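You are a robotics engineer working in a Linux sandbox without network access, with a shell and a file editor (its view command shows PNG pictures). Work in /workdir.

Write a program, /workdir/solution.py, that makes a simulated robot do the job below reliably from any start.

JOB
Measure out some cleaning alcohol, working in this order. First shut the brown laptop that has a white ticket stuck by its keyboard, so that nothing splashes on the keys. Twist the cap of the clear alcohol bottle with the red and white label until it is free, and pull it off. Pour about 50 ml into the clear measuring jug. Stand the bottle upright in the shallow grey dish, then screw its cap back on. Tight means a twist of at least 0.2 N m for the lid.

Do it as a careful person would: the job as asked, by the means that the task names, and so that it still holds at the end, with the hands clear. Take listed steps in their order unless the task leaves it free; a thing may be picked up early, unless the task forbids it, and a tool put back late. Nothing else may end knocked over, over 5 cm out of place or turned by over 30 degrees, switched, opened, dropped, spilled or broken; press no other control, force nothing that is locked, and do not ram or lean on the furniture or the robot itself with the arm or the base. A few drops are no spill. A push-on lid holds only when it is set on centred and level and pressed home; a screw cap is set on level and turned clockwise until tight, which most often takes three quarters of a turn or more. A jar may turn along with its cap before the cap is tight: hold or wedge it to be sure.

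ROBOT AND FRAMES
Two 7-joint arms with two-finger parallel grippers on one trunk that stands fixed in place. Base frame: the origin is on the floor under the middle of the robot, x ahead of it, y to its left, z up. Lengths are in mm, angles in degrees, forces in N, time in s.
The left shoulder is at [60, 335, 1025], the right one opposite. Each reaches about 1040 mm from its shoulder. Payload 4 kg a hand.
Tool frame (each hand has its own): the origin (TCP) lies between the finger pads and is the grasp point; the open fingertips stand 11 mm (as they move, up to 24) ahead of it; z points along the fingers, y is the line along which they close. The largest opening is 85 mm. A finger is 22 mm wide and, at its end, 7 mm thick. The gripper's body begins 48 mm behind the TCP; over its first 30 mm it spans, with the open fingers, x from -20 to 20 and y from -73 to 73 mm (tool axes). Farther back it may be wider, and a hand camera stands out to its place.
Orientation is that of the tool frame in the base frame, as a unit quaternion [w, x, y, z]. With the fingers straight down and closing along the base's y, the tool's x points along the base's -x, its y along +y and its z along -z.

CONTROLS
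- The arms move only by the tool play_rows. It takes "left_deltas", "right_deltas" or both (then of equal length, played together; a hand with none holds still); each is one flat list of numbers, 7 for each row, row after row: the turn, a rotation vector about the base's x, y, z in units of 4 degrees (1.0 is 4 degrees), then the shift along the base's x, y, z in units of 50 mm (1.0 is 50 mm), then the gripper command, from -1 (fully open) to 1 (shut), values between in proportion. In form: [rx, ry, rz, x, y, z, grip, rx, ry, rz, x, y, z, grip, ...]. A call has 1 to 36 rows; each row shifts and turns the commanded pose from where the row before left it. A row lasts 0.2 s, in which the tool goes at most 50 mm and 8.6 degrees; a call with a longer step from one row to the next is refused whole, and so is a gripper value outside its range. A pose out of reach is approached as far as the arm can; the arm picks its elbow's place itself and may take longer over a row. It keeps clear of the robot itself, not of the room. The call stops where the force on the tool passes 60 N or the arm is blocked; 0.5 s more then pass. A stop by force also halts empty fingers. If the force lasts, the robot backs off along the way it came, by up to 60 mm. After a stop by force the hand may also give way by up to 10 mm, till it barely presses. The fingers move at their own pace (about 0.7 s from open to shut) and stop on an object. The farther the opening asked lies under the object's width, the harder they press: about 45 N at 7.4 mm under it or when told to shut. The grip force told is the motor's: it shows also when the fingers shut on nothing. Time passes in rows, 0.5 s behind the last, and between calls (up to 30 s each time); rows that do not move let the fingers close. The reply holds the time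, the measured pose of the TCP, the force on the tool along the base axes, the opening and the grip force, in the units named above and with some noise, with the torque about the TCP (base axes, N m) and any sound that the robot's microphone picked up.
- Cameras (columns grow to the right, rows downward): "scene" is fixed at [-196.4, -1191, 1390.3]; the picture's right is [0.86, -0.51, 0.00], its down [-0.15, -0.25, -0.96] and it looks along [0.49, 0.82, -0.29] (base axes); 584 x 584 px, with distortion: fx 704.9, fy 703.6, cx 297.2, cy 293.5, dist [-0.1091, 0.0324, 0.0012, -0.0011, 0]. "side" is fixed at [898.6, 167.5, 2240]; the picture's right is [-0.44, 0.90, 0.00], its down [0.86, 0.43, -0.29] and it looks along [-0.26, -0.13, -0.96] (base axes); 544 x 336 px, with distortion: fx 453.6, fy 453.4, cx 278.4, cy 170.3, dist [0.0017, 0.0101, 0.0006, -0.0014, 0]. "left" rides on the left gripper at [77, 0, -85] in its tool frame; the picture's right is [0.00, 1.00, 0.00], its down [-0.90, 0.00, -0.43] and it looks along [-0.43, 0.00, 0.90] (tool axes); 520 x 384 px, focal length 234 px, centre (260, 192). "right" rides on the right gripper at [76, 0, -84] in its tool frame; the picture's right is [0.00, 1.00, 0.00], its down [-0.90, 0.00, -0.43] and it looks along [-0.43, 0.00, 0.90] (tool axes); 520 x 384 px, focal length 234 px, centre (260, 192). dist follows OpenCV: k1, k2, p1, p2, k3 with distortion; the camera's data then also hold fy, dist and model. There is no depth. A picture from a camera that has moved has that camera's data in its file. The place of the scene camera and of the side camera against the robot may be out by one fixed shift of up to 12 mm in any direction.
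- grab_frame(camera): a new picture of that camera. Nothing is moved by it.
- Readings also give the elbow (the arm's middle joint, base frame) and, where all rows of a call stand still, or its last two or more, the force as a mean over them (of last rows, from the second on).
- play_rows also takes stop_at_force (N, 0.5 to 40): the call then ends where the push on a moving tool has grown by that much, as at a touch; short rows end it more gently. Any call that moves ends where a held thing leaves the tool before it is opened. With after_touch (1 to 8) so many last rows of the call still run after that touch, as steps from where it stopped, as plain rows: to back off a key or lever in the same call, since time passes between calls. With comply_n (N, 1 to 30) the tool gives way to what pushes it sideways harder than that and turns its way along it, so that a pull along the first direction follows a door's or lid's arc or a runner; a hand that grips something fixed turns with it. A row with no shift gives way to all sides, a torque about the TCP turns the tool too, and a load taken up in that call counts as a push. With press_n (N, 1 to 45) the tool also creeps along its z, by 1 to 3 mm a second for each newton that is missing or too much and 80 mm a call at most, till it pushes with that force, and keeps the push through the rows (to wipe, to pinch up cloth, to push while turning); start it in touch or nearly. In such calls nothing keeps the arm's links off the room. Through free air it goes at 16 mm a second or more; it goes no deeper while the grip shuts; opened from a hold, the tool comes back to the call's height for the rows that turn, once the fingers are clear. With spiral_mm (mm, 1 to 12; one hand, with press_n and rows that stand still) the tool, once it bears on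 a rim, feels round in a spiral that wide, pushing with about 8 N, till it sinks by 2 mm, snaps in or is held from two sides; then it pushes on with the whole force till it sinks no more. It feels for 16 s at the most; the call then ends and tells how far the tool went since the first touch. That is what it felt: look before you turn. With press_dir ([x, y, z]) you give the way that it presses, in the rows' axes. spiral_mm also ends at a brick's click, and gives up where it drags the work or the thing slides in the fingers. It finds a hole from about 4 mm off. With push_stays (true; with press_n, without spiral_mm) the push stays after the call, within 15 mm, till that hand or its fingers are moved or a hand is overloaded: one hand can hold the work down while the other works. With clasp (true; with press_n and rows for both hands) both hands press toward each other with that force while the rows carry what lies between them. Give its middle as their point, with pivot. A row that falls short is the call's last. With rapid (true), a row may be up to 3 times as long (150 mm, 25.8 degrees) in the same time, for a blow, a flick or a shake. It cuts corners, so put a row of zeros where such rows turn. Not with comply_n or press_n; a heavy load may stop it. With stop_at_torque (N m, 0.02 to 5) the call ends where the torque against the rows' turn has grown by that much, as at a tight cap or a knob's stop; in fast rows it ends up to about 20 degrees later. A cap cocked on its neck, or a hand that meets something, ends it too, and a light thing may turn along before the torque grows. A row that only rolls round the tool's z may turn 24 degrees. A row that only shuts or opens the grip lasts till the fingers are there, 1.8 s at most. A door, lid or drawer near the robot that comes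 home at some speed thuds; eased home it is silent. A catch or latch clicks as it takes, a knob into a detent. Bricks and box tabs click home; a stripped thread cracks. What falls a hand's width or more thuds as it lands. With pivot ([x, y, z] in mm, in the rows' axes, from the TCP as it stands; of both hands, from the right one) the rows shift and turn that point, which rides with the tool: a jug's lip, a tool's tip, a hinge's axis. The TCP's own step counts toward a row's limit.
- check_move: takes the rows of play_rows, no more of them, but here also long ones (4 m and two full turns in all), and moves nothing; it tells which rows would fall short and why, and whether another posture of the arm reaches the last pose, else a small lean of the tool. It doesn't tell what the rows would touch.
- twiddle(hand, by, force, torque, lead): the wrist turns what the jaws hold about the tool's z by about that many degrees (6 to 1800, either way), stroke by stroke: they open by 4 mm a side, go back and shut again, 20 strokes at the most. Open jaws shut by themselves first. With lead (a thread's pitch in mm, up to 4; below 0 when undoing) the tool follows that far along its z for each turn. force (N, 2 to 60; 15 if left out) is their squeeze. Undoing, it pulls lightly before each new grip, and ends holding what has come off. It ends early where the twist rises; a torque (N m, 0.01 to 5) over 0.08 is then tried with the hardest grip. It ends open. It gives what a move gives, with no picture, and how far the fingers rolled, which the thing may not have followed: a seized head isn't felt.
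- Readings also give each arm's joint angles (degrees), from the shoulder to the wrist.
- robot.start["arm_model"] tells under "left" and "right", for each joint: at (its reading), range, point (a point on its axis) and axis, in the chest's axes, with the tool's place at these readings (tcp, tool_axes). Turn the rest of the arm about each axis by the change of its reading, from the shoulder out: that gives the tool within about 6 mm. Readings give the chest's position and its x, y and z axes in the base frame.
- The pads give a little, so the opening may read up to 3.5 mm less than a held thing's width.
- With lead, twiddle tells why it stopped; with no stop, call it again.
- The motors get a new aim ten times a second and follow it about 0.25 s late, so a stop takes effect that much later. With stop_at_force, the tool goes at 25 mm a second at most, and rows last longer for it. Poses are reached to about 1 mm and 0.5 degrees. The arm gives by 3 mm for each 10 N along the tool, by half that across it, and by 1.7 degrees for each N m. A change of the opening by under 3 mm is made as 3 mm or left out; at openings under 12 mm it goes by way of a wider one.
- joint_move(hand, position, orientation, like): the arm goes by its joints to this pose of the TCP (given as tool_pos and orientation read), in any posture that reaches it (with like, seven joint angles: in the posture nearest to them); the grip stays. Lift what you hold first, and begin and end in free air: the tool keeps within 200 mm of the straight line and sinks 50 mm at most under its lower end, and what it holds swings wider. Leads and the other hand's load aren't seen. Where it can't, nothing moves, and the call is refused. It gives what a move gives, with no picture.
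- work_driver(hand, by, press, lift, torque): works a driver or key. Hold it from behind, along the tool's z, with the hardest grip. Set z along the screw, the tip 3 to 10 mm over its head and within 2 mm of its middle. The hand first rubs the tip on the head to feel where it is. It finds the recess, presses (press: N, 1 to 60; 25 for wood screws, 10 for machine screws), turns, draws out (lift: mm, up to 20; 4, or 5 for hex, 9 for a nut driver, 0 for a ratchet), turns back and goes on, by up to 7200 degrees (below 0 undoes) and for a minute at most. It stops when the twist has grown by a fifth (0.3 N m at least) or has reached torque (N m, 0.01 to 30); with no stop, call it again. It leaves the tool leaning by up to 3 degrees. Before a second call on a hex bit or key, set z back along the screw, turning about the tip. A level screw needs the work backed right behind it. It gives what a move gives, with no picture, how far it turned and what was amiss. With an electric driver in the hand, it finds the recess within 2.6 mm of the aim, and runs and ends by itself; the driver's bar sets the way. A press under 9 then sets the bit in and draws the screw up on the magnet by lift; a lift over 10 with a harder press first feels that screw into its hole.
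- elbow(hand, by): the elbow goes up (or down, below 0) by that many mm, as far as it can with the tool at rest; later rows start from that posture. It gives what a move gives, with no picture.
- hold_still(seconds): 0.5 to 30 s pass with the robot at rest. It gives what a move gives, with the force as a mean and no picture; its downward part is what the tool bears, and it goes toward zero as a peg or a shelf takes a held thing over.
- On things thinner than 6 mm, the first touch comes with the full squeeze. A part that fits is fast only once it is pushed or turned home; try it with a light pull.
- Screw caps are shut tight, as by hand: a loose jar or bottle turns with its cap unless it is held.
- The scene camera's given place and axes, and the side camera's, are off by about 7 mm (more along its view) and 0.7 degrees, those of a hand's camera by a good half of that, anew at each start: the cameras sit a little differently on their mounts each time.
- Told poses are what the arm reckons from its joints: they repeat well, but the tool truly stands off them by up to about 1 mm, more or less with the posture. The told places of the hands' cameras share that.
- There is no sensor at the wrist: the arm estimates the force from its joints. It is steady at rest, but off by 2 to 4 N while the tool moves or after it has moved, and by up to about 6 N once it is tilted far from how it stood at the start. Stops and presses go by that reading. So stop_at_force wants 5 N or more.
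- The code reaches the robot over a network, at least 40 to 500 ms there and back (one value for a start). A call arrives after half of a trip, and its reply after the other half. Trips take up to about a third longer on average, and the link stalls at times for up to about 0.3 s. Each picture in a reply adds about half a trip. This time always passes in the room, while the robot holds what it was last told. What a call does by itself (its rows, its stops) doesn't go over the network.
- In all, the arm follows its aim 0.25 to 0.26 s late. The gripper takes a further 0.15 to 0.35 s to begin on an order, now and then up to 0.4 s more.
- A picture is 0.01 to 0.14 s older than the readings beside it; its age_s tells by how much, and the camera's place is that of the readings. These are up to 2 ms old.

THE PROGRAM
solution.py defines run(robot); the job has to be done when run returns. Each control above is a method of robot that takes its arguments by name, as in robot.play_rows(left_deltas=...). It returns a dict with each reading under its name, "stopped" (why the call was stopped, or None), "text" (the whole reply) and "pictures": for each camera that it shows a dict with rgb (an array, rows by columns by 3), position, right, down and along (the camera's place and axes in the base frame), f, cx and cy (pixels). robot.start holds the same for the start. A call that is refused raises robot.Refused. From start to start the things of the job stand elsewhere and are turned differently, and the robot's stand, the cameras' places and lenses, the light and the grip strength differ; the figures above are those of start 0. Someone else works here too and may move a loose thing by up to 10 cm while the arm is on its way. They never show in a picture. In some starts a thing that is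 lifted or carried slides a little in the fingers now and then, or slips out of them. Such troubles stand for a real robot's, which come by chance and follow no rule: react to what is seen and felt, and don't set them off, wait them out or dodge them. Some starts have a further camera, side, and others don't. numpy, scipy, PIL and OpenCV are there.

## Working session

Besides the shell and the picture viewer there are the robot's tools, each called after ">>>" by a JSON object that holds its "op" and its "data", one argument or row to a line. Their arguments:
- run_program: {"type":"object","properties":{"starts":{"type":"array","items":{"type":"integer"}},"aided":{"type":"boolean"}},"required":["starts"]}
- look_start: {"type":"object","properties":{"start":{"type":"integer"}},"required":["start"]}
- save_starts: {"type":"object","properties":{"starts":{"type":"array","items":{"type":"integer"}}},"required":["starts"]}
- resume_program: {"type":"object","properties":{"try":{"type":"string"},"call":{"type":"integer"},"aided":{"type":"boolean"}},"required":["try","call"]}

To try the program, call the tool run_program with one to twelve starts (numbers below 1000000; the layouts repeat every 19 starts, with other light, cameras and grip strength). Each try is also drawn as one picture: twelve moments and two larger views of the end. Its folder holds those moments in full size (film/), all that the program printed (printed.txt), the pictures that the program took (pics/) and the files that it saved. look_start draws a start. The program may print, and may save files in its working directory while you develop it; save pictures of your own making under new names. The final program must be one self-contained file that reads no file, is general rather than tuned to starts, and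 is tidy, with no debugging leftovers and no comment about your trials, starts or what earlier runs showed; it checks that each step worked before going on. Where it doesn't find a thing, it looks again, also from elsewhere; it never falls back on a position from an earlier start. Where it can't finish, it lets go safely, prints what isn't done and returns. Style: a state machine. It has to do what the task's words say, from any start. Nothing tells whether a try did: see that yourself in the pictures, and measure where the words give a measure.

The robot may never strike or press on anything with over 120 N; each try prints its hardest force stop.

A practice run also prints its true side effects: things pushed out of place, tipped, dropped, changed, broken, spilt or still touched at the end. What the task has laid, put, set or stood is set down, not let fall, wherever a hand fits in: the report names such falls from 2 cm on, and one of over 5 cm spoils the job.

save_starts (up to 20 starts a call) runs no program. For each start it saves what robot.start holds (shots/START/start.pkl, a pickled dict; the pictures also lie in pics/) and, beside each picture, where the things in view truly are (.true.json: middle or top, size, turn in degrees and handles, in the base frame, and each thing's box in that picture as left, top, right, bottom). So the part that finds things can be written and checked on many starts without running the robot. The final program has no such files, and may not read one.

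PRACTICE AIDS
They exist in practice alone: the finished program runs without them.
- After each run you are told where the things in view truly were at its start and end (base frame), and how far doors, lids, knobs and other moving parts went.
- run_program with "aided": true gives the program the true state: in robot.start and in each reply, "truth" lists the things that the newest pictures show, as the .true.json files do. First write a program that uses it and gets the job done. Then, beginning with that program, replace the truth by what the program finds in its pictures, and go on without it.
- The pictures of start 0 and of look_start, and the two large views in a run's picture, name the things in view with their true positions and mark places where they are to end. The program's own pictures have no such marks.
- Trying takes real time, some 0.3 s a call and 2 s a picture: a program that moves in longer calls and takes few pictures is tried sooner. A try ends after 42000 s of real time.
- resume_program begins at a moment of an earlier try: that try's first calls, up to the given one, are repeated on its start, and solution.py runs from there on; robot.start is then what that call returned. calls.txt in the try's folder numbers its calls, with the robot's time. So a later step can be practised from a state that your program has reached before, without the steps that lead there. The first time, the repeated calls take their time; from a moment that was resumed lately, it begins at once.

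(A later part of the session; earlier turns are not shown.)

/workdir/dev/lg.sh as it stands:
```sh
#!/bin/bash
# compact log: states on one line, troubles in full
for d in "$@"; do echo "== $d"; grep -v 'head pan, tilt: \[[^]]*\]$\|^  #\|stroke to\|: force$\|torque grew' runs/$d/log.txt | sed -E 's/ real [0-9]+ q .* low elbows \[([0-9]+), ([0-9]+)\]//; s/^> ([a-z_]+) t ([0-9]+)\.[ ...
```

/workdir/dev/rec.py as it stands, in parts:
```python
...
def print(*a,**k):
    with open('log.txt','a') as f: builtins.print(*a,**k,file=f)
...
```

>>> {"op": "run_program", "data": {
  "starts": [241,244,250,251,252,253,254,255,256,257,258,266],
  "aided": true
}}

```text
start 241: the program ran to its end; ended at 504 s after 227 calls; force stops 0; side effects: none; picture: runs/033_start241/film.png
truly, at the start (base frame, mm): ticketed laptop lid middle [909.0, 194.0, 914.0], turned to 70.0 degrees (shut 0.0, open 112.0); alcohol bottle middle [581.0, -114.0, 844.0], turned 44.0 degrees; measuring jug middle [654.0, -291.0, 832.0], turned -108.0 degrees; parts dish middle [850.0, -170.0, 766.0], turned 90.0 degrees; lid middle [581.0, -114.0, 923.0], turned 44.0 degrees
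truly, at the end (base frame, mm): ticketed laptop lid middle [818.0, 192.0, 786.0], turned to -0.0 degrees (shut 0.0, open 112.0); alcohol bottle middle [850.0, -171.0, 848.0], turned 45.0 degrees; measuring jug middle [654.0, -291.0, 832.0], turned -108.0 degrees; parts dish middle [850.0, -170.0, 766.0], turned 90.0 degrees; lid middle [653.0, -415.0, 768.0], turned 17.0 degrees; ticketed laptop middle [820.0, 192.0, 770.0], turned -89.0 degrees; charger lead middle [899.0, -350.0, 763.0]; mains lead middle [1002.0, -270.0, 772.0]; laptop charger middle [950.0, -450.0, 775.0], turned 0.0 degrees
truly, parts that move: ticketed laptop lid turns from 0 (shut) to 112 (open) degrees: 70 at the start, -0 to 70 on the way, -0 at the end; ticketed laptop power button slides from 0 (shut) to 2 (open) mm: -0 at the start, -0 to -0 on the way, -0 at the end; ticketed laptop test button slides from 0 (shut) to 2 (open) mm: -0 at the start, -0 to -0 on the way, -0 at the end; right desk top drawer slides from 0 (shut) to 430 (open) mm: 0 at the start, 0 to 0 on the way, 0 at the end; right desk second drawer slides from 0 (shut) to 430 (open) mm: 0 at the start, 0 to 0 on the way, 0 at the end

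start 244: the program ran to its end; ended at 566 s after 283 calls; force stops 0; side effects: none; picture: runs/033_start244/film.png
truly, at the start (base frame, mm): ticketed laptop lid middle [759.0, 294.0, 914.0], turned to 70.0 degrees (shut 0.0, open 112.0); alcohol bottle middle [461.0, 152.0, 844.0], turned -140.0 degrees; measuring jug middle [574.0, -241.0, 832.0], turned 18.0 degrees; parts dish middle [700.0, -70.0, 766.0], turned 90.0 degrees; lid middle [461.0, 152.0, 923.0], turned -140.0 degrees
truly, at the end (base frame, mm): ticketed laptop lid middle [668.0, 292.0, 786.0], turned to -0.0 degrees (shut 0.0, open 112.0); alcohol bottle middle [697.0, -71.0, 848.0], turned -147.0 degrees; measuring jug middle [574.0, -241.0, 832.0], turned 18.0 degrees; parts dish middle [700.0, -70.0, 766.0], turned 90.0 degrees; lid middle [697.0, -71.0, 927.0], turned 5.0 degrees; mains lead middle [852.0, -170.0, 772.0]; charger lead middle [749.0, -250.0, 763.0]; ticketed laptop middle [670.0, 292.0, 770.0], turned -89.0 degrees; loose mains plug middle [964.0, -191.0, 767.0], turned -33.0 degrees; laptop charger middle [800.0, -350.0, 775.0], turned 0.0 degrees; charger tip middle [939.0, -310.0, 765.0], turned 11.0 degrees
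truly, parts that move: ticketed laptop lid turns from 0 (shut) to 112 (open) degrees: 70 at the start, -0 to 70 on the way, -0 at the end; ticketed laptop power button slides from 0 (shut) to 2 (open) mm: -0 at the start, -0 to -0 on the way, -0 at the end; ticketed laptop test button slides from 0 (shut) to 2 (open) mm: -0 at the start, -0 to -0 on the way, -0 at the end; right desk top drawer slides from 0 (shut) to 430 (open) mm: 0 at the start, 0 to 0 on the way, 0 at the end; right desk second drawer slides from 0 (shut) to 430 (open) mm: 0 at the start, 0 to 0 on the way, 0 at the end

start 250: the program ran to its end; ended at 431 s after 224 calls; force stops 0; side effects: none; picture: runs/033_start250/film.png
truly, at the start (base frame, mm): ticketed laptop lid middle [809.0, 344.0, 914.0], turned to 70.0 degrees (shut 0.0, open 112.0); alcohol bottle middle [466.0, 130.0, 844.0], turned -39.0 degrees; measuring jug middle [579.0, -268.0, 832.0], turned 47.0 degrees; parts dish middle [750.0, -20.0, 766.0], turned 90.0 degrees; lid middle [466.0, 130.0, 923.0], turned -39.0 degrees
truly, at the end (base frame, mm): ticketed laptop lid middle [718.0, 342.0, 786.0], turned to -0.0 degrees (shut 0.0, open 112.0); alcohol bottle middle [748.0, -22.0, 848.0], turned -40.0 degrees; measuring jug middle [579.0, -268.0, 832.0], turned 47.0 degrees; parts dish middle [750.0, -20.0, 766.0], turned 90.0 degrees; lid middle [748.0, -22.0, 927.0], turned 25.0 degrees; mains lead middle [902.0, -120.0, 772.0]; charger lead middle [799.0, -200.0, 763.0]; ticketed laptop middle [720.0, 342.0, 770.0], turned -89.0 degrees; loose mains plug middle [1014.0, -141.0, 767.0], turned -33.0 degrees; laptop charger middle [850.0, -300.0, 775.0], turned 0.0 degrees;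 charger tip middle [989.0, -260.0, 765.0], turned 11.0 degrees
truly, parts that move: ticketed laptop lid turns from 0 (shut) to 112 (open) degrees: 70 at the start, -0 to 70 on the way, -0 at the end; ticketed laptop power button slides from 0 (shut) to 2 (open) mm: -0 at the start, -0 to -0 on the way, -0 at the end; ticketed laptop test button slides from 0 (shut) to 2 (open) mm: -0 at the start, -0 to -0 on the way, -0 at the end; right desk top drawer slides from 0 (shut) to 430 (open) mm: 0 at the start, 0 to 0 on the way, 0 at the end; right desk second drawer slides from 0 (shut) to 430 (open) mm: 0 at the start, 0 to 0 on the way, 0 at the end

start 251: the program ran to its end; ended at 636 s after 317 calls; force stops 0; side effects: none; picture: runs/033_start251/film.png
truly, at the start (base frame, mm): ticketed laptop lid middle [809.0, 194.0, 914.0], turned to 70.0 degrees (shut 0.0, open 112.0); alcohol bottle middle [562.0, -100.0, 844.0], turned -54.0 degrees; measuring jug middle [564.0, -447.0, 832.0], turned -144.0 degrees; parts dish middle [750.0, -170.0, 766.0], turned 90.0 degrees; lid middle [562.0, -100.0, 923.0], turned -54.0 degrees
truly, at the end (base frame, mm): ticketed laptop lid middle [718.0, 192.0, 786.0], turned to -0.0 degrees (shut 0.0, open 112.0); alcohol bottle middle [750.0, -171.0, 848.0], turned -57.0 degrees; measuring jug middle [564.0, -447.0, 832.0], turned -144.0 degrees; parts dish middle [750.0, -170.0, 766.0], turned 90.0 degrees; lid middle [750.0, -171.0, 927.0], turned -32.0 degrees; mains lead middle [902.0, -270.0, 772.0]; charger lead middle [799.0, -350.0, 763.0]; ticketed laptop middle [720.0, 192.0, 770.0], turned -89.0 degrees; loose mains plug middle [1014.0, -291.0, 767.0], turned -33.0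 degrees; laptop charger middle [850.0, -450.0, 775.0], turned 0.0 degrees; charger tip middle [989.0, -410.0, 765.0], turned 11.0 degrees
truly, parts that move: ticketed laptop lid turns from 0 (shut) to 112 (open) degrees: 70 at the start, -0 to 70 on the way, -0 at the end; ticketed laptop power button slides from 0 (shut) to 2 (open) mm: -0 at the start, -0 to -0 on the way, -0 at the end; ticketed laptop test button slides from 0 (shut) to 2 (open) mm: -0 at the start, -0 to -0 on the way, -0 at the end; right desk top drawer slides from 0 (shut) to 430 (open) mm: 0 at the start, 0 to 0 on the way, 0 at the end; right desk second drawer slides from 0 (shut) to 430 (open) mm: 0 at the start, 0 to 0 on the way, 0 at the end

start 252: the program ran to its end; ended at 485 s after 255 calls; force stops 0; side effects: none; picture: runs/033_start252/film.png
truly, at the start (base frame, mm): ticketed laptop lid middle [859.0, 244.0, 914.0], turned to 70.0 degrees (shut 0.0, open 112.0); alcohol bottle middle [683.0, -60.0, 844.0], turned 5.0 degrees; measuring jug middle [679.0, -321.0, 832.0], turned -126.0 degrees; parts dish middle [800.0, -120.0, 766.0], turned 90.0 degrees; lid middle [683.0, -60.0, 923.0], turned 4.0 degrees
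truly, at the end (base frame, mm): ticketed laptop lid middle [768.0, 242.0, 786.0], turned to -0.0 degrees (shut 0.0, open 112.0); alcohol bottle middle [798.0, -123.0, 848.0], turned 3.0 degrees; measuring jug middle [679.0, -321.0, 832.0], turned -126.0 degrees; parts dish middle [800.0, -120.0, 766.0], turned 90.0 degrees; lid middle [798.0, -123.0, 928.0], turned 67.0 degrees; mains lead middle [952.0, -220.0, 772.0]; charger lead middle [849.0, -300.0, 763.0]; ticketed laptop middle [770.0, 242.0, 770.0], turned -89.0 degrees; loose mains plug middle [1064.0, -241.0, 767.0], turned -33.0 degrees; laptop charger middle [900.0, -400.0, 775.0], turned 0.0 degrees; charger tip middle [1039.0, -360.0, 765.0], turned 11.0 degrees
truly, parts that move: ticketed laptop lid turns from 0 (shut) to 112 (open) degrees: 70 at the start, -0 to 70 on the way, -0 at the end; right desk top drawer slides from 0 (shut) to 430 (open) mm: 0 at the start, 0 to 0 on the way, 0 at the end; right desk second drawer slides from 0 (shut) to 430 (open) mm: 0 at the start, 0 to 0 on the way, 0 at the end

start 253: the program ran to its end; ended at 515 s after 253 calls; force stops 0; side effects: none; picture: runs/033_start253/film.png
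truly, at the start (base frame, mm): ticketed laptop lid middle [859.0, 294.0, 914.0], turned to 70.0 degrees (shut 0.0, open 112.0); alcohol bottle middle [546.0, -43.0, 844.0], turned 178.0 degrees; measuring jug middle [722.0, -329.0, 832.0], turned 18.0 degrees; parts dish middle [800.0, -70.0, 766.0], turned 90.0 degrees; lid middle [546.0, -43.0, 923.0], turned 178.0 degrees
truly, at the end (base frame, mm): ticketed laptop lid middle [768.0, 292.0, 786.0], turned to -0.0 degrees (shut 0.0, open 112.0); alcohol bottle middle [799.0, -72.0, 848.0], turned 179.0 degrees; measuring jug middle [722.0, -329.0, 832.0], turned 18.0 degrees; parts dish middle [800.0, -70.0, 766.0], turned 90.0 degrees; lid middle [799.0, -72.0, 927.0], turned -102.0 degrees; mains lead middle [950.0, -171.0, 771.0]; charger lead middle [851.0, -244.0, 763.0]; ticketed laptop middle [770.0, 292.0, 770.0], turned -89.0 degrees; loose mains plug middle [1064.0, -191.0, 767.0], turned -33.0 degrees; laptop charger middle [900.0, -350.0, 775.0], turned 0.0 degrees; charger tip middle [1039.0, -310.0, 765.0], turned 11.0 degrees
truly, parts that move: ticketed laptop lid turns from 0 (shut) to 112 (open) degrees: 70 at the start, -0 to 70 on the way, -0 at the end; ticketed laptop power button slides from 0 (shut) to 2 (open) mm: -0 at the start, -0 to -0 on the way, -0 at the end; ticketed laptop test button slides from 0 (shut) to 2 (open) mm: -0 at the start, -0 to -0 on the way, -0 at the end; right desk top drawer slides from 0 (shut) to 430 (open) mm: 0 at the start, 0 to 0 on the way, 0 at the end; right desk second drawer slides from 0 (shut) to 430 (open) mm: 0 at the start, 0 to 0 on the way, 0 at the end

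start 254: the program ran to its end; ended at 463 s after 232 calls; force stops 0; side effects: alcohol bottle/cap on the floor; picture: runs/033_start254/film.png
truly, at the start (base frame, mm): ticketed laptop lid middle [859.0, 244.0, 914.0], turned to 70.0 degrees (shut 0.0, open 112.0); alcohol bottle middle [698.0, -58.0, 844.0], turned -165.0 degrees; measuring jug middle [542.0, -159.0, 832.0], turned -105.0 degrees; parts dish middle [800.0, -120.0, 766.0], turned 90.0 degrees; lid middle [698.0, -58.0, 923.0], turned -165.0 degrees
truly, at the end (base frame, mm): ticketed laptop lid middle [768.0, 242.0, 786.0], turned to -0.0 degrees (shut 0.0, open 112.0); alcohol bottle middle [800.0, -120.0, 848.0], turned -144.0 degrees; measuring jug middle [542.0, -159.0, 832.0], turned -105.0 degrees; parts dish middle [800.0, -120.0, 766.0], turned 90.0 degrees; ticketed laptop middle [770.0, 242.0, 770.0], turned -89.0 degrees; charger lead middle [849.0, -300.0, 763.0]; mains lead middle [952.0, -220.0, 772.0]; laptop charger middle [900.0, -400.0, 775.0], turned 0.0 degrees; loose mains plug middle [1064.0, -241.0, 767.0], turned -33.0 degrees
truly, parts that move: ticketed laptop lid turns from 0 (shut) to 112 (open) degrees: 70 at the start, -0 to 70 on the way, -0 at the end; ticketed laptop test button slides from 0 (shut) to 2 (open) mm: -0 at the start, -0 to -0 on the way, -0 at the end; right desk top drawer slides from 0 (shut) to 430 (open) mm: 0 at the start, 0 to 0 on the way, 0 at the end; right desk second drawer slides from 0 (shut) to 430 (open) mm: 0 at the start, 0 to 0 on the way, 0 at the end

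start 255: the program ran to its end; ended at 465 s after 248 calls; force stops 0; side effects: none; picture: runs/033_start255/film.png
truly, at the start (base frame, mm): ticketed laptop lid middle [809.0, 344.0, 914.0], turned to 70.0 degrees (shut 0.0, open 112.0); alcohol bottle middle [493.0, 25.0, 844.0], turned 3.0 degrees; measuring jug middle [563.0, -182.0, 832.0], turned 139.0 degrees; parts dish middle [750.0, -20.0, 766.0], turned 90.0 degrees; lid middle [493.0, 25.0, 923.0], turned 3.0 degrees
truly, at the end (base frame, mm): ticketed laptop lid middle [718.0, 342.0, 786.0], turned to -0.0 degrees (shut 0.0, open 112.0); alcohol bottle middle [749.0, -21.0, 848.0], turned 4.0 degrees; measuring jug middle [563.0, -182.0, 832.0], turned 139.0 degrees; parts dish middle [750.0, -20.0, 766.0], turned 90.0 degrees; lid middle [749.0, -21.0, 927.0], turned 68.0 degrees; mains lead middle [902.0, -120.0, 772.0]; charger lead middle [799.0, -200.0, 763.0]; ticketed laptop middle [720.0, 342.0, 770.0], turned -89.0 degrees; loose mains plug middle [1014.0, -141.0, 767.0], turned -33.0 degrees; laptop charger middle [850.0, -300.0, 775.0], turned 0.0 degrees; charger tip middle [989.0, -260.0, 765.0], turned 11.0 degrees
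truly, parts that move: ticketed laptop lid turns from 0 (shut) to 112 (open) degrees: 70 at the start, -0 to 70 on the way, -0 at the end; ticketed laptop power button slides from 0 (shut) to 2 (open) mm: -0 at the start, -0 to -0 on the way, -0 at the end; ticketed laptop test button slides from 0 (shut) to 2 (open) mm: -0 at the start, -0 to -0 on the way, -0 at the end; right desk top drawer slides from 0 (shut) to 430 (open) mm: 0 at the start, 0 to 0 on the way, 0 at the end; right desk second drawer slides from 0 (shut) to 430 (open) mm: 0 at the start, 0 to 0 on the way, 0 at the end

start 256: the program ran to its end; ended at 444 s after 218 calls; force stops 0; side effects: none; picture: runs/033_start256/film.png
truly, at the start (base frame, mm): ticketed laptop lid middle [809.0, 144.0, 914.0], turned to 70.0 degrees (shut 0.0, open 112.0); alcohol bottle middle [650.0, -240.0, 844.0], turned -27.0 degrees; measuring jug middle [554.0, -415.0, 832.0], turned -24.0 degrees; parts dish middle [750.0, -220.0, 766.0], turned 90.0 degrees; lid middle [650.0, -240.0, 923.0], turned -27.0 degrees
truly, at the end (base frame, mm): ticketed laptop lid middle [718.0, 142.0, 786.0], turned to -0.0 degrees (shut 0.0, open 112.0); alcohol bottle middle [750.0, -219.0, 848.0], turned -27.0 degrees; measuring jug middle [554.0, -415.0, 832.0], turned -24.0 degrees; parts dish middle [750.0, -220.0, 766.0], turned 90.0 degrees; lid middle [750.0, -219.0, 927.0], turned 141.0 degrees; mains lead middle [902.0, -320.0, 772.0]; charger lead middle [799.0, -400.0, 763.0]; ticketed laptop middle [720.0, 142.0, 770.0], turned -89.0 degrees; loose mains plug middle [1014.0, -341.0, 767.0], turned -33.0 degrees; laptop charger middle [850.0, -500.0, 775.0], turned 0.0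 degrees; charger tip middle [989.0, -460.0, 765.0], turned 11.0 degrees
truly, parts that move: ticketed laptop lid turns from 0 (shut) to 112 (open) degrees: 70 at the start, -0 to 70 on the way, -0 at the end; right desk top drawer slides from 0 (shut) to 430 (open) mm: 0 at the start, 0 to 0 on the way, 0 at the end; right desk second drawer slides from 0 (shut) to 430 (open) mm: 0 at the start, 0 to 0 on the way, 0 at the end

start 257: the program ran to its end; ended at 587 s after 247 calls; force stops 0; side effects: none; picture: runs/033_start257/film.png
truly, at the start (base frame, mm): ticketed laptop lid middle [909.0, 244.0, 914.0], turned to 70.0 degrees (shut 0.0, open 112.0); alcohol bottle middle [579.0, -6.0, 844.0], turned -59.0 degrees; measuring jug middle [797.0, -401.0, 832.0], turned 89.0 degrees; parts dish middle [850.0, -120.0, 766.0], turned 90.0 degrees; lid middle [579.0, -6.0, 923.0], turned -59.0 degrees
truly, at the end (base frame, mm): 
truly, parts that move: ticketed laptop lid turns from 0 (shut) to 112 (open) degrees: 70 at the start, -0 to 70 on the way, -0 at the end; right desk top drawer slides from 0 (shut) to 430 (open) mm: 0 at the start, 0 to 0 on the way, 0 at the end; right desk second drawer slides from 0 (shut) to 430 (open) mm: 0 at the start, 0 to 0 on the way, 0 at the end

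start 258: the program ran to its end; ended at 546 s after 260 calls; force stops 0; side effects: none; picture: runs/033_start258/film.png
truly, at the start (base frame, mm): ticketed laptop lid middle [809.0, 344.0, 914.0], turned to 70.0 degrees (shut 0.0, open 112.0); alcohol bottle middle [558.0, 60.0, 844.0], turned 36.0 degrees; measuring jug middle [516.0, -218.0, 832.0], turned 83.0 degrees; parts dish middle [750.0, -20.0, 766.0], turned 90.0 degrees; lid middle [558.0, 60.0, 923.0], turned 36.0 degrees
truly, at the end (base frame, mm): ticketed laptop lid middle [718.0, 342.0, 786.0], turned to -0.0 degrees (shut 0.0, open 112.0); alcohol bottle middle [745.0, -28.0, 848.0], turned 33.0 degrees; measuring jug middle [516.0, -218.0, 832.0], turned 83.0 degrees; parts dish middle [750.0, -20.0, 766.0], turned 90.0 degrees; lid middle [745.0, -28.0, 927.0], turned 45.0 degrees; mains lead middle [902.0, -120.0, 772.0]; charger lead middle [799.0, -200.0, 763.0]; ticketed laptop middle [720.0, 342.0, 770.0], turned -89.0 degrees; laptop charger middle [850.0, -300.0, 775.0], turned 0.0 degrees; loose mains plug middle [1014.0, -141.0, 767.0], turned -33.0 degrees; charger tip middle [989.0, -260.0, 765.0], turned 11.0 degrees
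truly, parts that move: ticketed laptop lid turns from 0 (shut) to 112 (open) degrees: 70 at the start, -0 to 70 on the way, -0 at the end; ticketed laptop power button slides from 0 (shut) to 2 (open) mm: -0 at the start, -0 to -0 on the way, -0 at the end; ticketed laptop test button slides from 0 (shut) to 2 (open) mm: -0 at the start, -0 to -0 on the way, -0 at the end; right desk top drawer slides from 0 (shut) to 430 (open) mm: 0 at the start, 0 to 0 on the way, 0 at the end; right desk second drawer slides from 0 (shut) to 430 (open) mm: 0 at the start, 0 to 0 on the way, 0 at the end

start 266: the program ran to its end; ended at 480 s after 216 calls; force stops 0; side effects: none; picture: runs/033_start266/film.png
truly, at the start (base frame, mm): ticketed laptop lid middle [759.0, 244.0, 914.0], turned to 70.0 degrees (shut 0.0, open 112.0); alcohol bottle middle [456.0, 124.0, 844.0], turned 114.0 degrees; measuring jug middle [456.0, -427.0, 832.0], turned -122.0 degrees; parts dish middle [700.0, -120.0, 766.0], turned 90.0 degrees; lid middle [456.0, 124.0, 923.0], turned 114.0 degrees
truly, at the end (base frame, mm): ticketed laptop lid middle [668.0, 242.0, 786.0], turned to -0.0 degrees (shut 0.0, open 112.0); alcohol bottle middle [699.0, -119.0, 848.0], turned 113.0 degrees; measuring jug middle [456.0, -427.0, 832.0], turned -122.0 degrees; parts dish middle [700.0, -120.0, 766.0], turned 90.0 degrees; lid middle [699.0, -119.0, 927.0], turned 171.0 degrees; mains lead middle [852.0, -220.0, 772.0]; charger lead middle [749.0, -300.0, 763.0]; ticketed laptop middle [670.0, 242.0, 770.0], turned -89.0 degrees; loose mains plug middle [964.0, -241.0, 767.0], turned -33.0 degrees; laptop charger middle [800.0, -400.0, 775.0], turned 0.0 degrees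; charger tip middle [939.0, -360.0, 765.0], turned 11.0 degrees
truly, parts that move: ticketed laptop lid turns from 0 (shut) to 112 (open) degrees: 70 at the start, -0 to 70 on the way, -0 at the end; ticketed laptop power button slides from 0 (shut) to 2 (open) mm: -0 at the start, -0 to -0 on the way, -0 at the end; right desk top drawer slides from 0 (shut) to 430 (open) mm: 0 at the start, 0 to 0 on the way, 0 at the end; right desk second drawer slides from 0 (shut) to 430 (open) mm: 0 at the start, 0 to 0 on the way, 0 at the end
```

```bash
cd /workdir && cp old/final_a.py solution.py; N=25 W=150 dev/lg.sh $(ls runs | grep ^033) | sed 's/held \[.*//'
```

```text
== 033_start241
>survey 0 >shut_lid 39 >go_to_bottle 75 >take_bottle 90 >uncap 114 >put_cap_down 190 
   TEST DROP case 1 from [ 645.7 -435.5  807.1]
   TEST LOST
put_cap_down: test drop
>recover 208 >search_cap 223 
The cap was not found on the desk.
>go_to_bottle 351 >take_bottle 372 >go_to_jug 395 >pour 412 >measure 431 
POUR full 68.7 from 68.7 tilt 88.788989534799 to 54.12542792164837 
>pour 433 >measure 453 
POUR full 68.7 from 54.1 tilt 88.33849141019913 to 51.62335497461279 
>go_to_dish 455 >stand_bottle 479 >let_go 500 >report 503 
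About 52 ml were poured.
Not done: screwing the cap back on.
>end 503 real 4401 

== 033_start244
>survey 0 >shut_lid 38 >go_to_bottle 71 >take_bottle 88 >uncap 110 >put_cap_down 180 
   TEST DROP case 1 from [496.5 -14.9 805.9]
put_cap_down: test drop
>recover 196 >search_cap 209 
   STAY True [519.2   6.5 759.8] [-0.  0.  1.] free 61 clutter 0.01
>go_to_bottle 234 >take_bottle 251 >go_to_jug 272 >regrip 281 >go_to_bottle 301 >take_bottle 308 >go_to_jug 329 >pour 348 >measure 365 
POUR full 58.7 from 58.7 tilt 91.05790273490845 to 44.94897206554993 
>pour 368 >measure 387 
POUR full 58.7 from 44.9 tilt 90.96312952455133 to 42.185432736902705 
>go_to_dish 389 >stand_bottle 409 >fetch_cap 427 >set_cap 453 >tighten 489 >let_go 557 >report 565 
About 50 ml were poured.
The job is done.
>end 565 real 4728 

== 033_start250
>survey 0 >shut_lid 36 >go_to_bottle 69 >take_bottle 84 >uncap 104 >put_cap_down 168 >go_to_jug 191 >pour 213 >measure 228 
POUR full 71.6 from 71.6 tilt 88.13451752212868 to 57.471657270937364 
>pour 230 >measure 246 
POUR full 71.6 from 57.5 tilt 87.88150029751911 to 56.10134107021524 
>pour 248 >measure 266 
POUR full 71.6 from 56.1 tilt 87.72074477513307 to 55.52848110298161 
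>go_to_dish 268 >stand_bottle 286 >fetch_cap 302 >set_cap 325 >tighten 356 >let_go 424 >report 431 
About 49 ml were poured.
The job is done.
>end 431 real 4701 

== 033_start251
>survey 0 >shut_lid 32 >go_to_bottle 64 >take_bottle 77 >uncap 98 >put_cap_down 166 
   [play_rows] heard: thud | stopped in row 2 (right hand): the held thing left the tool; the commanded pose is now the measured one
put_cap_down: the right hand did not get to its place: stopped in row 2 (right hand): the held thing left the tool; the commanded pose is now the meas
>recover 174 >find_jug 186 >search_cap 189 
   STAY False [ 487.1 -239.2  775.9] [-0. -0. -1.] free 60 clutter 0.03
>fetch_cap 211 >put_cap_down 245 
      3 REFUSED joint_move it found no way there; nothing moved
>fetch_cap 287 >put_cap_down 316 
      2 REFUSED joint_move it found no way there; nothing moved
   [play_rows] heard: thud | stopped in row 7 (right hand): the held thing left the tool; the commanded pose is now the measured one
put_cap_down: the right hand did not get to its place: stopped in row 7 (right hand): the held thing left the tool; the commanded pose is now the meas
>recover 335 >find_jug 351 >search_cap 354 
   STAY True [ 586.1 -202.4  759.8] [-0.  0.  1.] free 36 clutter 0.04
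>go_to_bottle 359 >take_bottle 372 >go_to_jug 392 >pour 408 >measure 424 
POUR full 66.9 from 66.9 tilt 89.19894582405071 to 53.48936745841414 
>pour 427 >measure 445 
POUR full 66.9 from 53.5 tilt 89.2369502313244 to 52.149990084520596 
>pour 447 >measure 465 
POUR full 66.9 from 52.1 tilt 89.29836790187449 to 49.292858337117515 
>go_to_dish 467 >stand_bottle 487 >fetch_cap 504 >set_cap 526 >tighten 560 >let_go 628 >report 636 
About 53 ml were poured.
The job is done.
>end 636 real 5259 

== 033_start252
>survey 0 >shut_lid 31 >go_to_bottle 65 >take_bottle 80 >uncap 100 >put_cap_down 165 
   TEST DROP case 2 from [ 596.3 -199.9  867.8]
put_cap_down: test drop
>recover 179 >search_cap 192 
   STAY True [ 577.6 -196.3  760. ] [0. 0. 1.] free 63 clutter 0.01
>go_to_bottle 212 >take_bottle 225 >go_to_jug 245 >pour 261 >measure 281 
POUR full 64.0 from 64.0 tilt 89.86923709649959 to 49.805785286515764 
>pour 283 >measure 299 
POUR full 64.0 from 49.8 tilt 89.61324879756681 to 48.72395844930841 
>pour 302 >measure 317 
POUR full 64.0 from 48.7 tilt 89.56925579976954 to 47.35487753338602 
>go_to_dish 320 >stand_bottle 338 >fetch_cap 354 >set_cap 375 >tighten 408 >let_go 478 >report 485 
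About 50 ml were poured.
The job is done.
>end 485 real 5121 

== 033_start253
>survey 0 >shut_lid 38 >go_to_bottle 72 >take_bottle 87 >uncap 108 >put_cap_down 180 
   TEST DROP case 2 from [ 613.2 -174.9  869.1]
put_cap_down: test drop
>recover 194 >search_cap 208 
   STAY True [ 619.3 -156.6  760.9] [-0.  0.  1.] free 45 clutter 0.00
>go_to_bottle 231 >take_bottle 247 >go_to_jug 268 >pour 286 >measure 303 
POUR full 60.3 from 60.3 tilt 90.69482835597512 to 47.17833915213261 
>pour 305 >measure 324 
POUR full 60.3 from 47.2 tilt 90.84696355250182 to 44.48300775039483 
>go_to_dish 326 >stand_bottle 347 >fetch_cap 365 >set_cap 393 >tighten 438 >let_go 507 >report 514 
About 48 ml were poured.
The job is done.
>end 514 real 4653 

== 033_start254
>survey 0 >shut_lid 37 >go_to_bottle 72 >take_bottle 87 >uncap 108 >put_cap_down 173 
   [play_rows] heard: thud | stopped in row 15 (right hand): the held thing left the tool; the commanded pose is now the measured one
put_cap_down: the right hand did not get to its place: stopped in row 15 (right hand): the held thing left the tool; the commanded pose is now the mea
>recover 180 
   [hold_still] heard: thud
>find_jug 190 >search_cap 194 
The cap was not found on the desk.
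>go_to_bottle 321 >take_bottle 343 >go_to_jug 364 >pour 384 >measure 403 
POUR full 71.4 from 71.4 tilt 88.1795174901004 to 57.9893429537503 
>pour 405 >measure 424 
POUR full 71.4 from 58.0 tilt 88.21720259494366 to 55.195265513685996 
>go_to_dish 426 >stand_bottle 443 >let_go 460 >report 463 
About 49 ml were poured.
Not done: screwing the cap back on.
>end 463 real 4333 

== 033_start255
>survey 0 >shut_lid 36 >go_to_bottle 69 >take_bottle 83 >uncap 103 >put_cap_down 169 
   TEST DROP case 1 from [ 507.1 -305.8  807. ]
put_cap_down: test drop
>recover 186 >search_cap 200 
   STAY True [ 508.5 -299.2  760.6] [0. 0. 1.] free 28 clutter 0.01
>go_to_bottle 220 >take_bottle 233 >go_to_jug 253 >pour 267 >measure 283 
POUR full 60.5 from 60.5 tilt 90.6496814589707 to 47.975879715855356 
>pour 285 >measure 301 
POUR full 60.5 from 48.0 tilt 91.02809598032084 to 42.012619286045464 
>go_to_dish 303 >stand_bottle 320 >fetch_cap 336 >set_cap 359 >tighten 393 >let_go 458 >report 464 
About 56 ml were poured.
The job is done.
>end 464 real 4370 

== 033_start256
>survey 0 >shut_lid 37 >go_to_bottle 70 >take_bottle 83 >uncap 104 >put_cap_down 172 >go_to_jug 195 >pour 217 >measure 236 
POUR full 72.8 from 72.8 tilt 87.87975726501071 to 57.82568447859572 
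>pour 238 >measure 255 
POUR full 72.8 from 57.8 tilt 87.28561550877681 to 56.75017147067078 
>go_to_dish 257 >stand_bottle 276 >fetch_cap 293 >set_cap 323 >tighten 371 >let_go 436 >report 443 
About 48 ml were poured.
The job is done.
>end 443 real 4080 

== 033_start257
>survey 0 >shut_lid 34 >go_to_bottle 72 >take_bottle 89 >uncap 115 >put_cap_down 200 
   TEST DROP case 1 from [ 662.  -165.3  805.4]
   TEST LOST
put_cap_down: test drop
>recover 218 >search_cap 234 
The cap was not found on the desk.
>go_to_bottle 372 >take_bottle 395 >go_to_jug 421 >bring_jug_nearer 428 >go_to_jug 459 >pour 490 >measure 513 
POUR full 56.0 from 56.0 tilt 91.67349905565078 to 42.47589632460315 
>pour 515 >measure 536 
POUR full 56.0 from 42.5 tilt 91.67666024880506 to 39.95954486390782 
>go_to_dish 538 >stand_bottle 561 >let_go 583 >report 587 
About 48 ml were poured.
Not done: screwing the cap back on.
>end 587 real 4330 

== 033_start258
>survey 0 >shut_lid 39 >go_to_bottle 76 >take_bottle 91 >uncap 114 >put_cap_down 190 
   TEST DROP case 1 from [ 677.2 -307.9  805.8]
put_cap_down: test drop
>recover 209 >search_cap 222 
   STAY True [ 685.1 -294.8  759.6] [0. 0. 1.] free 32 clutter 0.06
>go_to_bottle 246 >take_bottle 263 >go_to_jug 285 >pour 302 >measure 320 
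POUR full 58.4 from 58.4 tilt 91.1282981064265 to 45.42585723740679 
>pour 322 >measure 340 
POUR full 58.4 from 45.4 tilt 91.3422330947756 to 42.00767252563301 
>go_to_dish 342 >stand_bottle 364 >fetch_cap 383 >set_cap 409 >tighten 461 >let_go 537 >report 545 
About 50 ml were poured.
The job is done.
>end 545 real 4707 

== 033_start266
>survey 0 >shut_lid 38 >go_to_bottle 73 >take_bottle 89 >uncap 112 >put_cap_down 189 >go_to_jug 215 >pour 243 >measure 263 
POUR full 65.1 from 65.1 tilt 89.61713730051942 to 50.00855931499954 
>pour 266 >measure 286 
POUR full 65.1 from 50.0 tilt 88.95309077668932 to 49.47379205334095 
>go_to_dish 288 >stand_bottle 311 >fetch_cap 331 >set_cap 357 >tighten 396 >let_go 471 >report 479 
About 47 ml were poured.
The job is done.
>end 479 real 4174 
```

```bash
cd /workdir && python3 - <<'E'
import glob,re,numpy as np,pickle
np.set_printoptions(precision=1,suppress=True,linewidth=200)
for d in sorted(glob.glob('runs/0[23]*')):
    try: L=open(d+'/log.txt').read().split('\n')
    except: continue
    st='';out=[];sl=0;prev=None
    for l in L:
        if l.startswith('>'): st=l.split()[1]
        m=re.search(r'fit_cap .*lean ([\d.]+) m([\d.]+).*intool \[(.*)\]',l)
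        if m:
            v=np.array(m[3].split(),float)
            if abs(v[0]+11)<12 and abs(v[2]-24)<16 and st in('uncap','set_cap'): out.append('%s %.0f'%(st[0],(v-[-11.6,0,23.3])@[-.643,0,.766]))
        m=re.search(r'fit_held.*intool \[(.*)\]',l)
        if m:
            v=np.array(m[1].split(),float)
            if prev is not None and prev[0]-v[0]>1.5 and st not in('take_bottle','set_cap'): sl+=1
            prev=v
        if 'left the tool' in l and '] ' in l: out.append('SLIP:'+st)
    if out: print(d[5:],'bottle slides',sl,out)
E
```

```text
020_start146 bottle slides 0 ['u 0', 's 4', 's 2']
020_start148 bottle slides 0 ['u -0']
020_start153 bottle slides 1 ['u -0', 's 2', 's 3']
020_start160 bottle slides 4 ['u 0', 's 3', 's 2', 's 3']
022_start158 bottle slides 0 ['u -0', 's 2', 's 3', 's 4']
022_start159 bottle slides 0 ['u -1', 's 4', 's 1', 's 2']
022_start161 bottle slides 0 ['u -0']
022_start165 bottle slides 0 ['u -0', 's 3', 's 3', 's 3']
022_start166 bottle slides 1 ['u 1', 's 3', 's 1', 's 2']
022_start167 bottle slides 1 ['u 0', 'SLIP:put_cap_down', 's 3', 's 4', 's 4', 's 3', 's 3', 's 3', 's 3', 's 3', 's 3', 's 3', 's 3', 's 3', 's 3', 's 3', 's 3', 's 3', 's 3', 's 4', 's 4', 's 3', 's 4', 's 3', 's 3', 's 3', 's 3', 's 3', 's 3', 's 3', 's 3', 's 4', 's 3', 's 3', 's 3', 's 3', 's 3', 's 3', 's 3', 's 3', 's 3', 's 3', 's 4', 's 3', 's 3', 's 4', 's 4', 's 4', 's 4', 's 3', 's 4', 's 4', 's 3', 's 5', 's 3', 's 3', 's 3', 's 3', 's 3', 's 3', 's 4', 's 4', 's 4', 's 4', 's 4', 's 4', 's 4', 's 2', 's 3', 's 3', 's 3', 's 3', 's 3', 's 3']
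022_start168 bottle slides 1 ['u 0', 'SLIP:put_cap_down']
022_start172 bottle slides 1 ['u -0', 's 2', 's 1', 's 1', 's 1']
023_start176 bottle slides 2 ['u -1', 's 4', 's 4', 's 4']
023_start180 bottle slides 0 ['u 1']
023_start182 bottle slides 0 ['u -0', 's 5', 's 4', 's 4']
023_start186 bottle slides 1 ['u -0', 's 3', 's 4', 's 5']
024_start187 bottle slides 0 ['u 0', 's 4', 's 3', 's 3']
024_start189 bottle slides 1 ['u 0', 's 3', 's 3', 's 3']
024_start190 bottle slides 0 ['u -1', 'SLIP:put_cap_down', 's 4', 's 4', 's 5']
024_start192 bottle slides 0 ['u 1', 'SLIP:set_cap', 'SLIP:put_cap_down', 'SLIP:put_cap_down', 's 4', 's 3', 's 4']
024_start193 bottle slides 0 ['u 1', 's 4', 's 4', 's 4']
024_start194 bottle slides 0 ['u -1', 'SLIP:go_to_jug', 's 4', 's 4', 's 4']
024_start199 bottle slides 0 ['u -0', 'SLIP:put_cap_down', 's 4', 's 3', 's 3']
024_start201 bottle slides 0 ['u 1', 's 5', 's 3', 's 4']
025_start196 bottle slides 1 ['u 0', 's 3', 's 4', 's 4']
025_start197 bottle slides 0 ['u 1']
025_start198 bottle slides 0 ['u 0', 's 4', 's 3', 's 3']
025_start200 bottle slides 0 ['u -1', 's 3', 's 3', 's 4']
025_start202 bottle slides 0 ['u 2', 's 5', 's 3', 's 3']
025_start203 bottle slides 0 ['u 0', 'SLIP:put_cap_down', 's 3', 's 2', 's 2']
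025_start204 bottle slides 1 ['u 0']
025_start207 bottle slides 0 ['u 0', 's 4', 's 3', 's 4']
026_start197 bottle slides 0 ['u 1', 's 3', 's 2', 's 2']
026_start204 bottle slides 3 ['u -1', 's 5', 's 4', 's 4']
026_start210 bottle slides 0 ['u -2', 's 3', 's 3', 's 3']
026_start211 bottle slides 0 ['u 0', 's 4', 's 3', 's 4']
026_start212 bottle slides 0 ['u 0', 's 4', 's 3', 's 3']
026_start213 bottle slides 0 ['u -1', 's 4', 's 4', 's 4']
026_start214 bottle slides 0 ['u 0', 's 4', 's 4', 's 4']
026_start215 bottle slides 0 ['u 0', 's 4', 's 3', 's 3']
026_start216 bottle slides 1 ['u 0', 's 4', 's 3', 's 3']
026_start217 bottle slides 0 ['u -0', 's 5', 's 5', 's 5']
026_start218 bottle slides 0 ['u 0', 's 5', 's 4', 's 4']
026_start219 bottle slides 0 ['u 0', 's 4', 's 4', 's 4']
027_start220 bottle slides 0 ['u 1', 's 5', 's 4', 's 4']
027_start221 bottle slides 0 ['u 1', 'SLIP:put_cap_down', 'SLIP:fetch_cap', 's 4', 's 4', 's 4']
027_start222 bottle slides 1 ['u -0', 's 4', 's 3', 's 4']
027_start224 bottle slides 0 ['u -1', 's 4', 's 3', 's 4']
027_start226 bottle slides 0 ['u -1', 's 3', 's 3', 's 4']
027_start238 bottle slides 0 ['u -1', 's 4', 's 4', 's 4']
029_start220 bottle slides 0 ['u -1', 's 4', 's 3', 's 3']
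029_start227 bottle slides 0 ['u -0', 'SLIP:put_cap_down', 's 4', 's 3', 's 3']
033_start241 bottle slides 2 ['u -0']
033_start244 bottle slides 4 ['u -0', 's 4', 's 4', 's 4']
033_start250 bottle slides 0 ['u 0', 's 4', 's 3', 's 3']
033_start251 bottle slides 4 ['u -0', 'SLIP:put_cap_down', 'SLIP:put_cap_down', 's 4', 's 5', 's 5']
033_start252 bottle slides 3 ['u -0', 's 4', 's 3', 's 3']
033_start253 bottle slides 0 ['u 1', 's 3', 's 3', 's 3']
033_start254 bottle slides 0 ['u 0', 'SLIP:put_cap_down']
033_start255 bottle slides 1 ['u -0', 's 5', 's 4', 's 4']
033_start256 bottle slides 0 ['u 0', 's 4', 's 4', 's 4']
033_start257 bottle slides 2 ['u -0']
033_start258 bottle slides 0 ['u -1', 's 3', 's 4', 's 4', 's 4', 's 4']
033_start266 bottle slides 0 ['u -1', 's 4', 's 2', 's 2']
```

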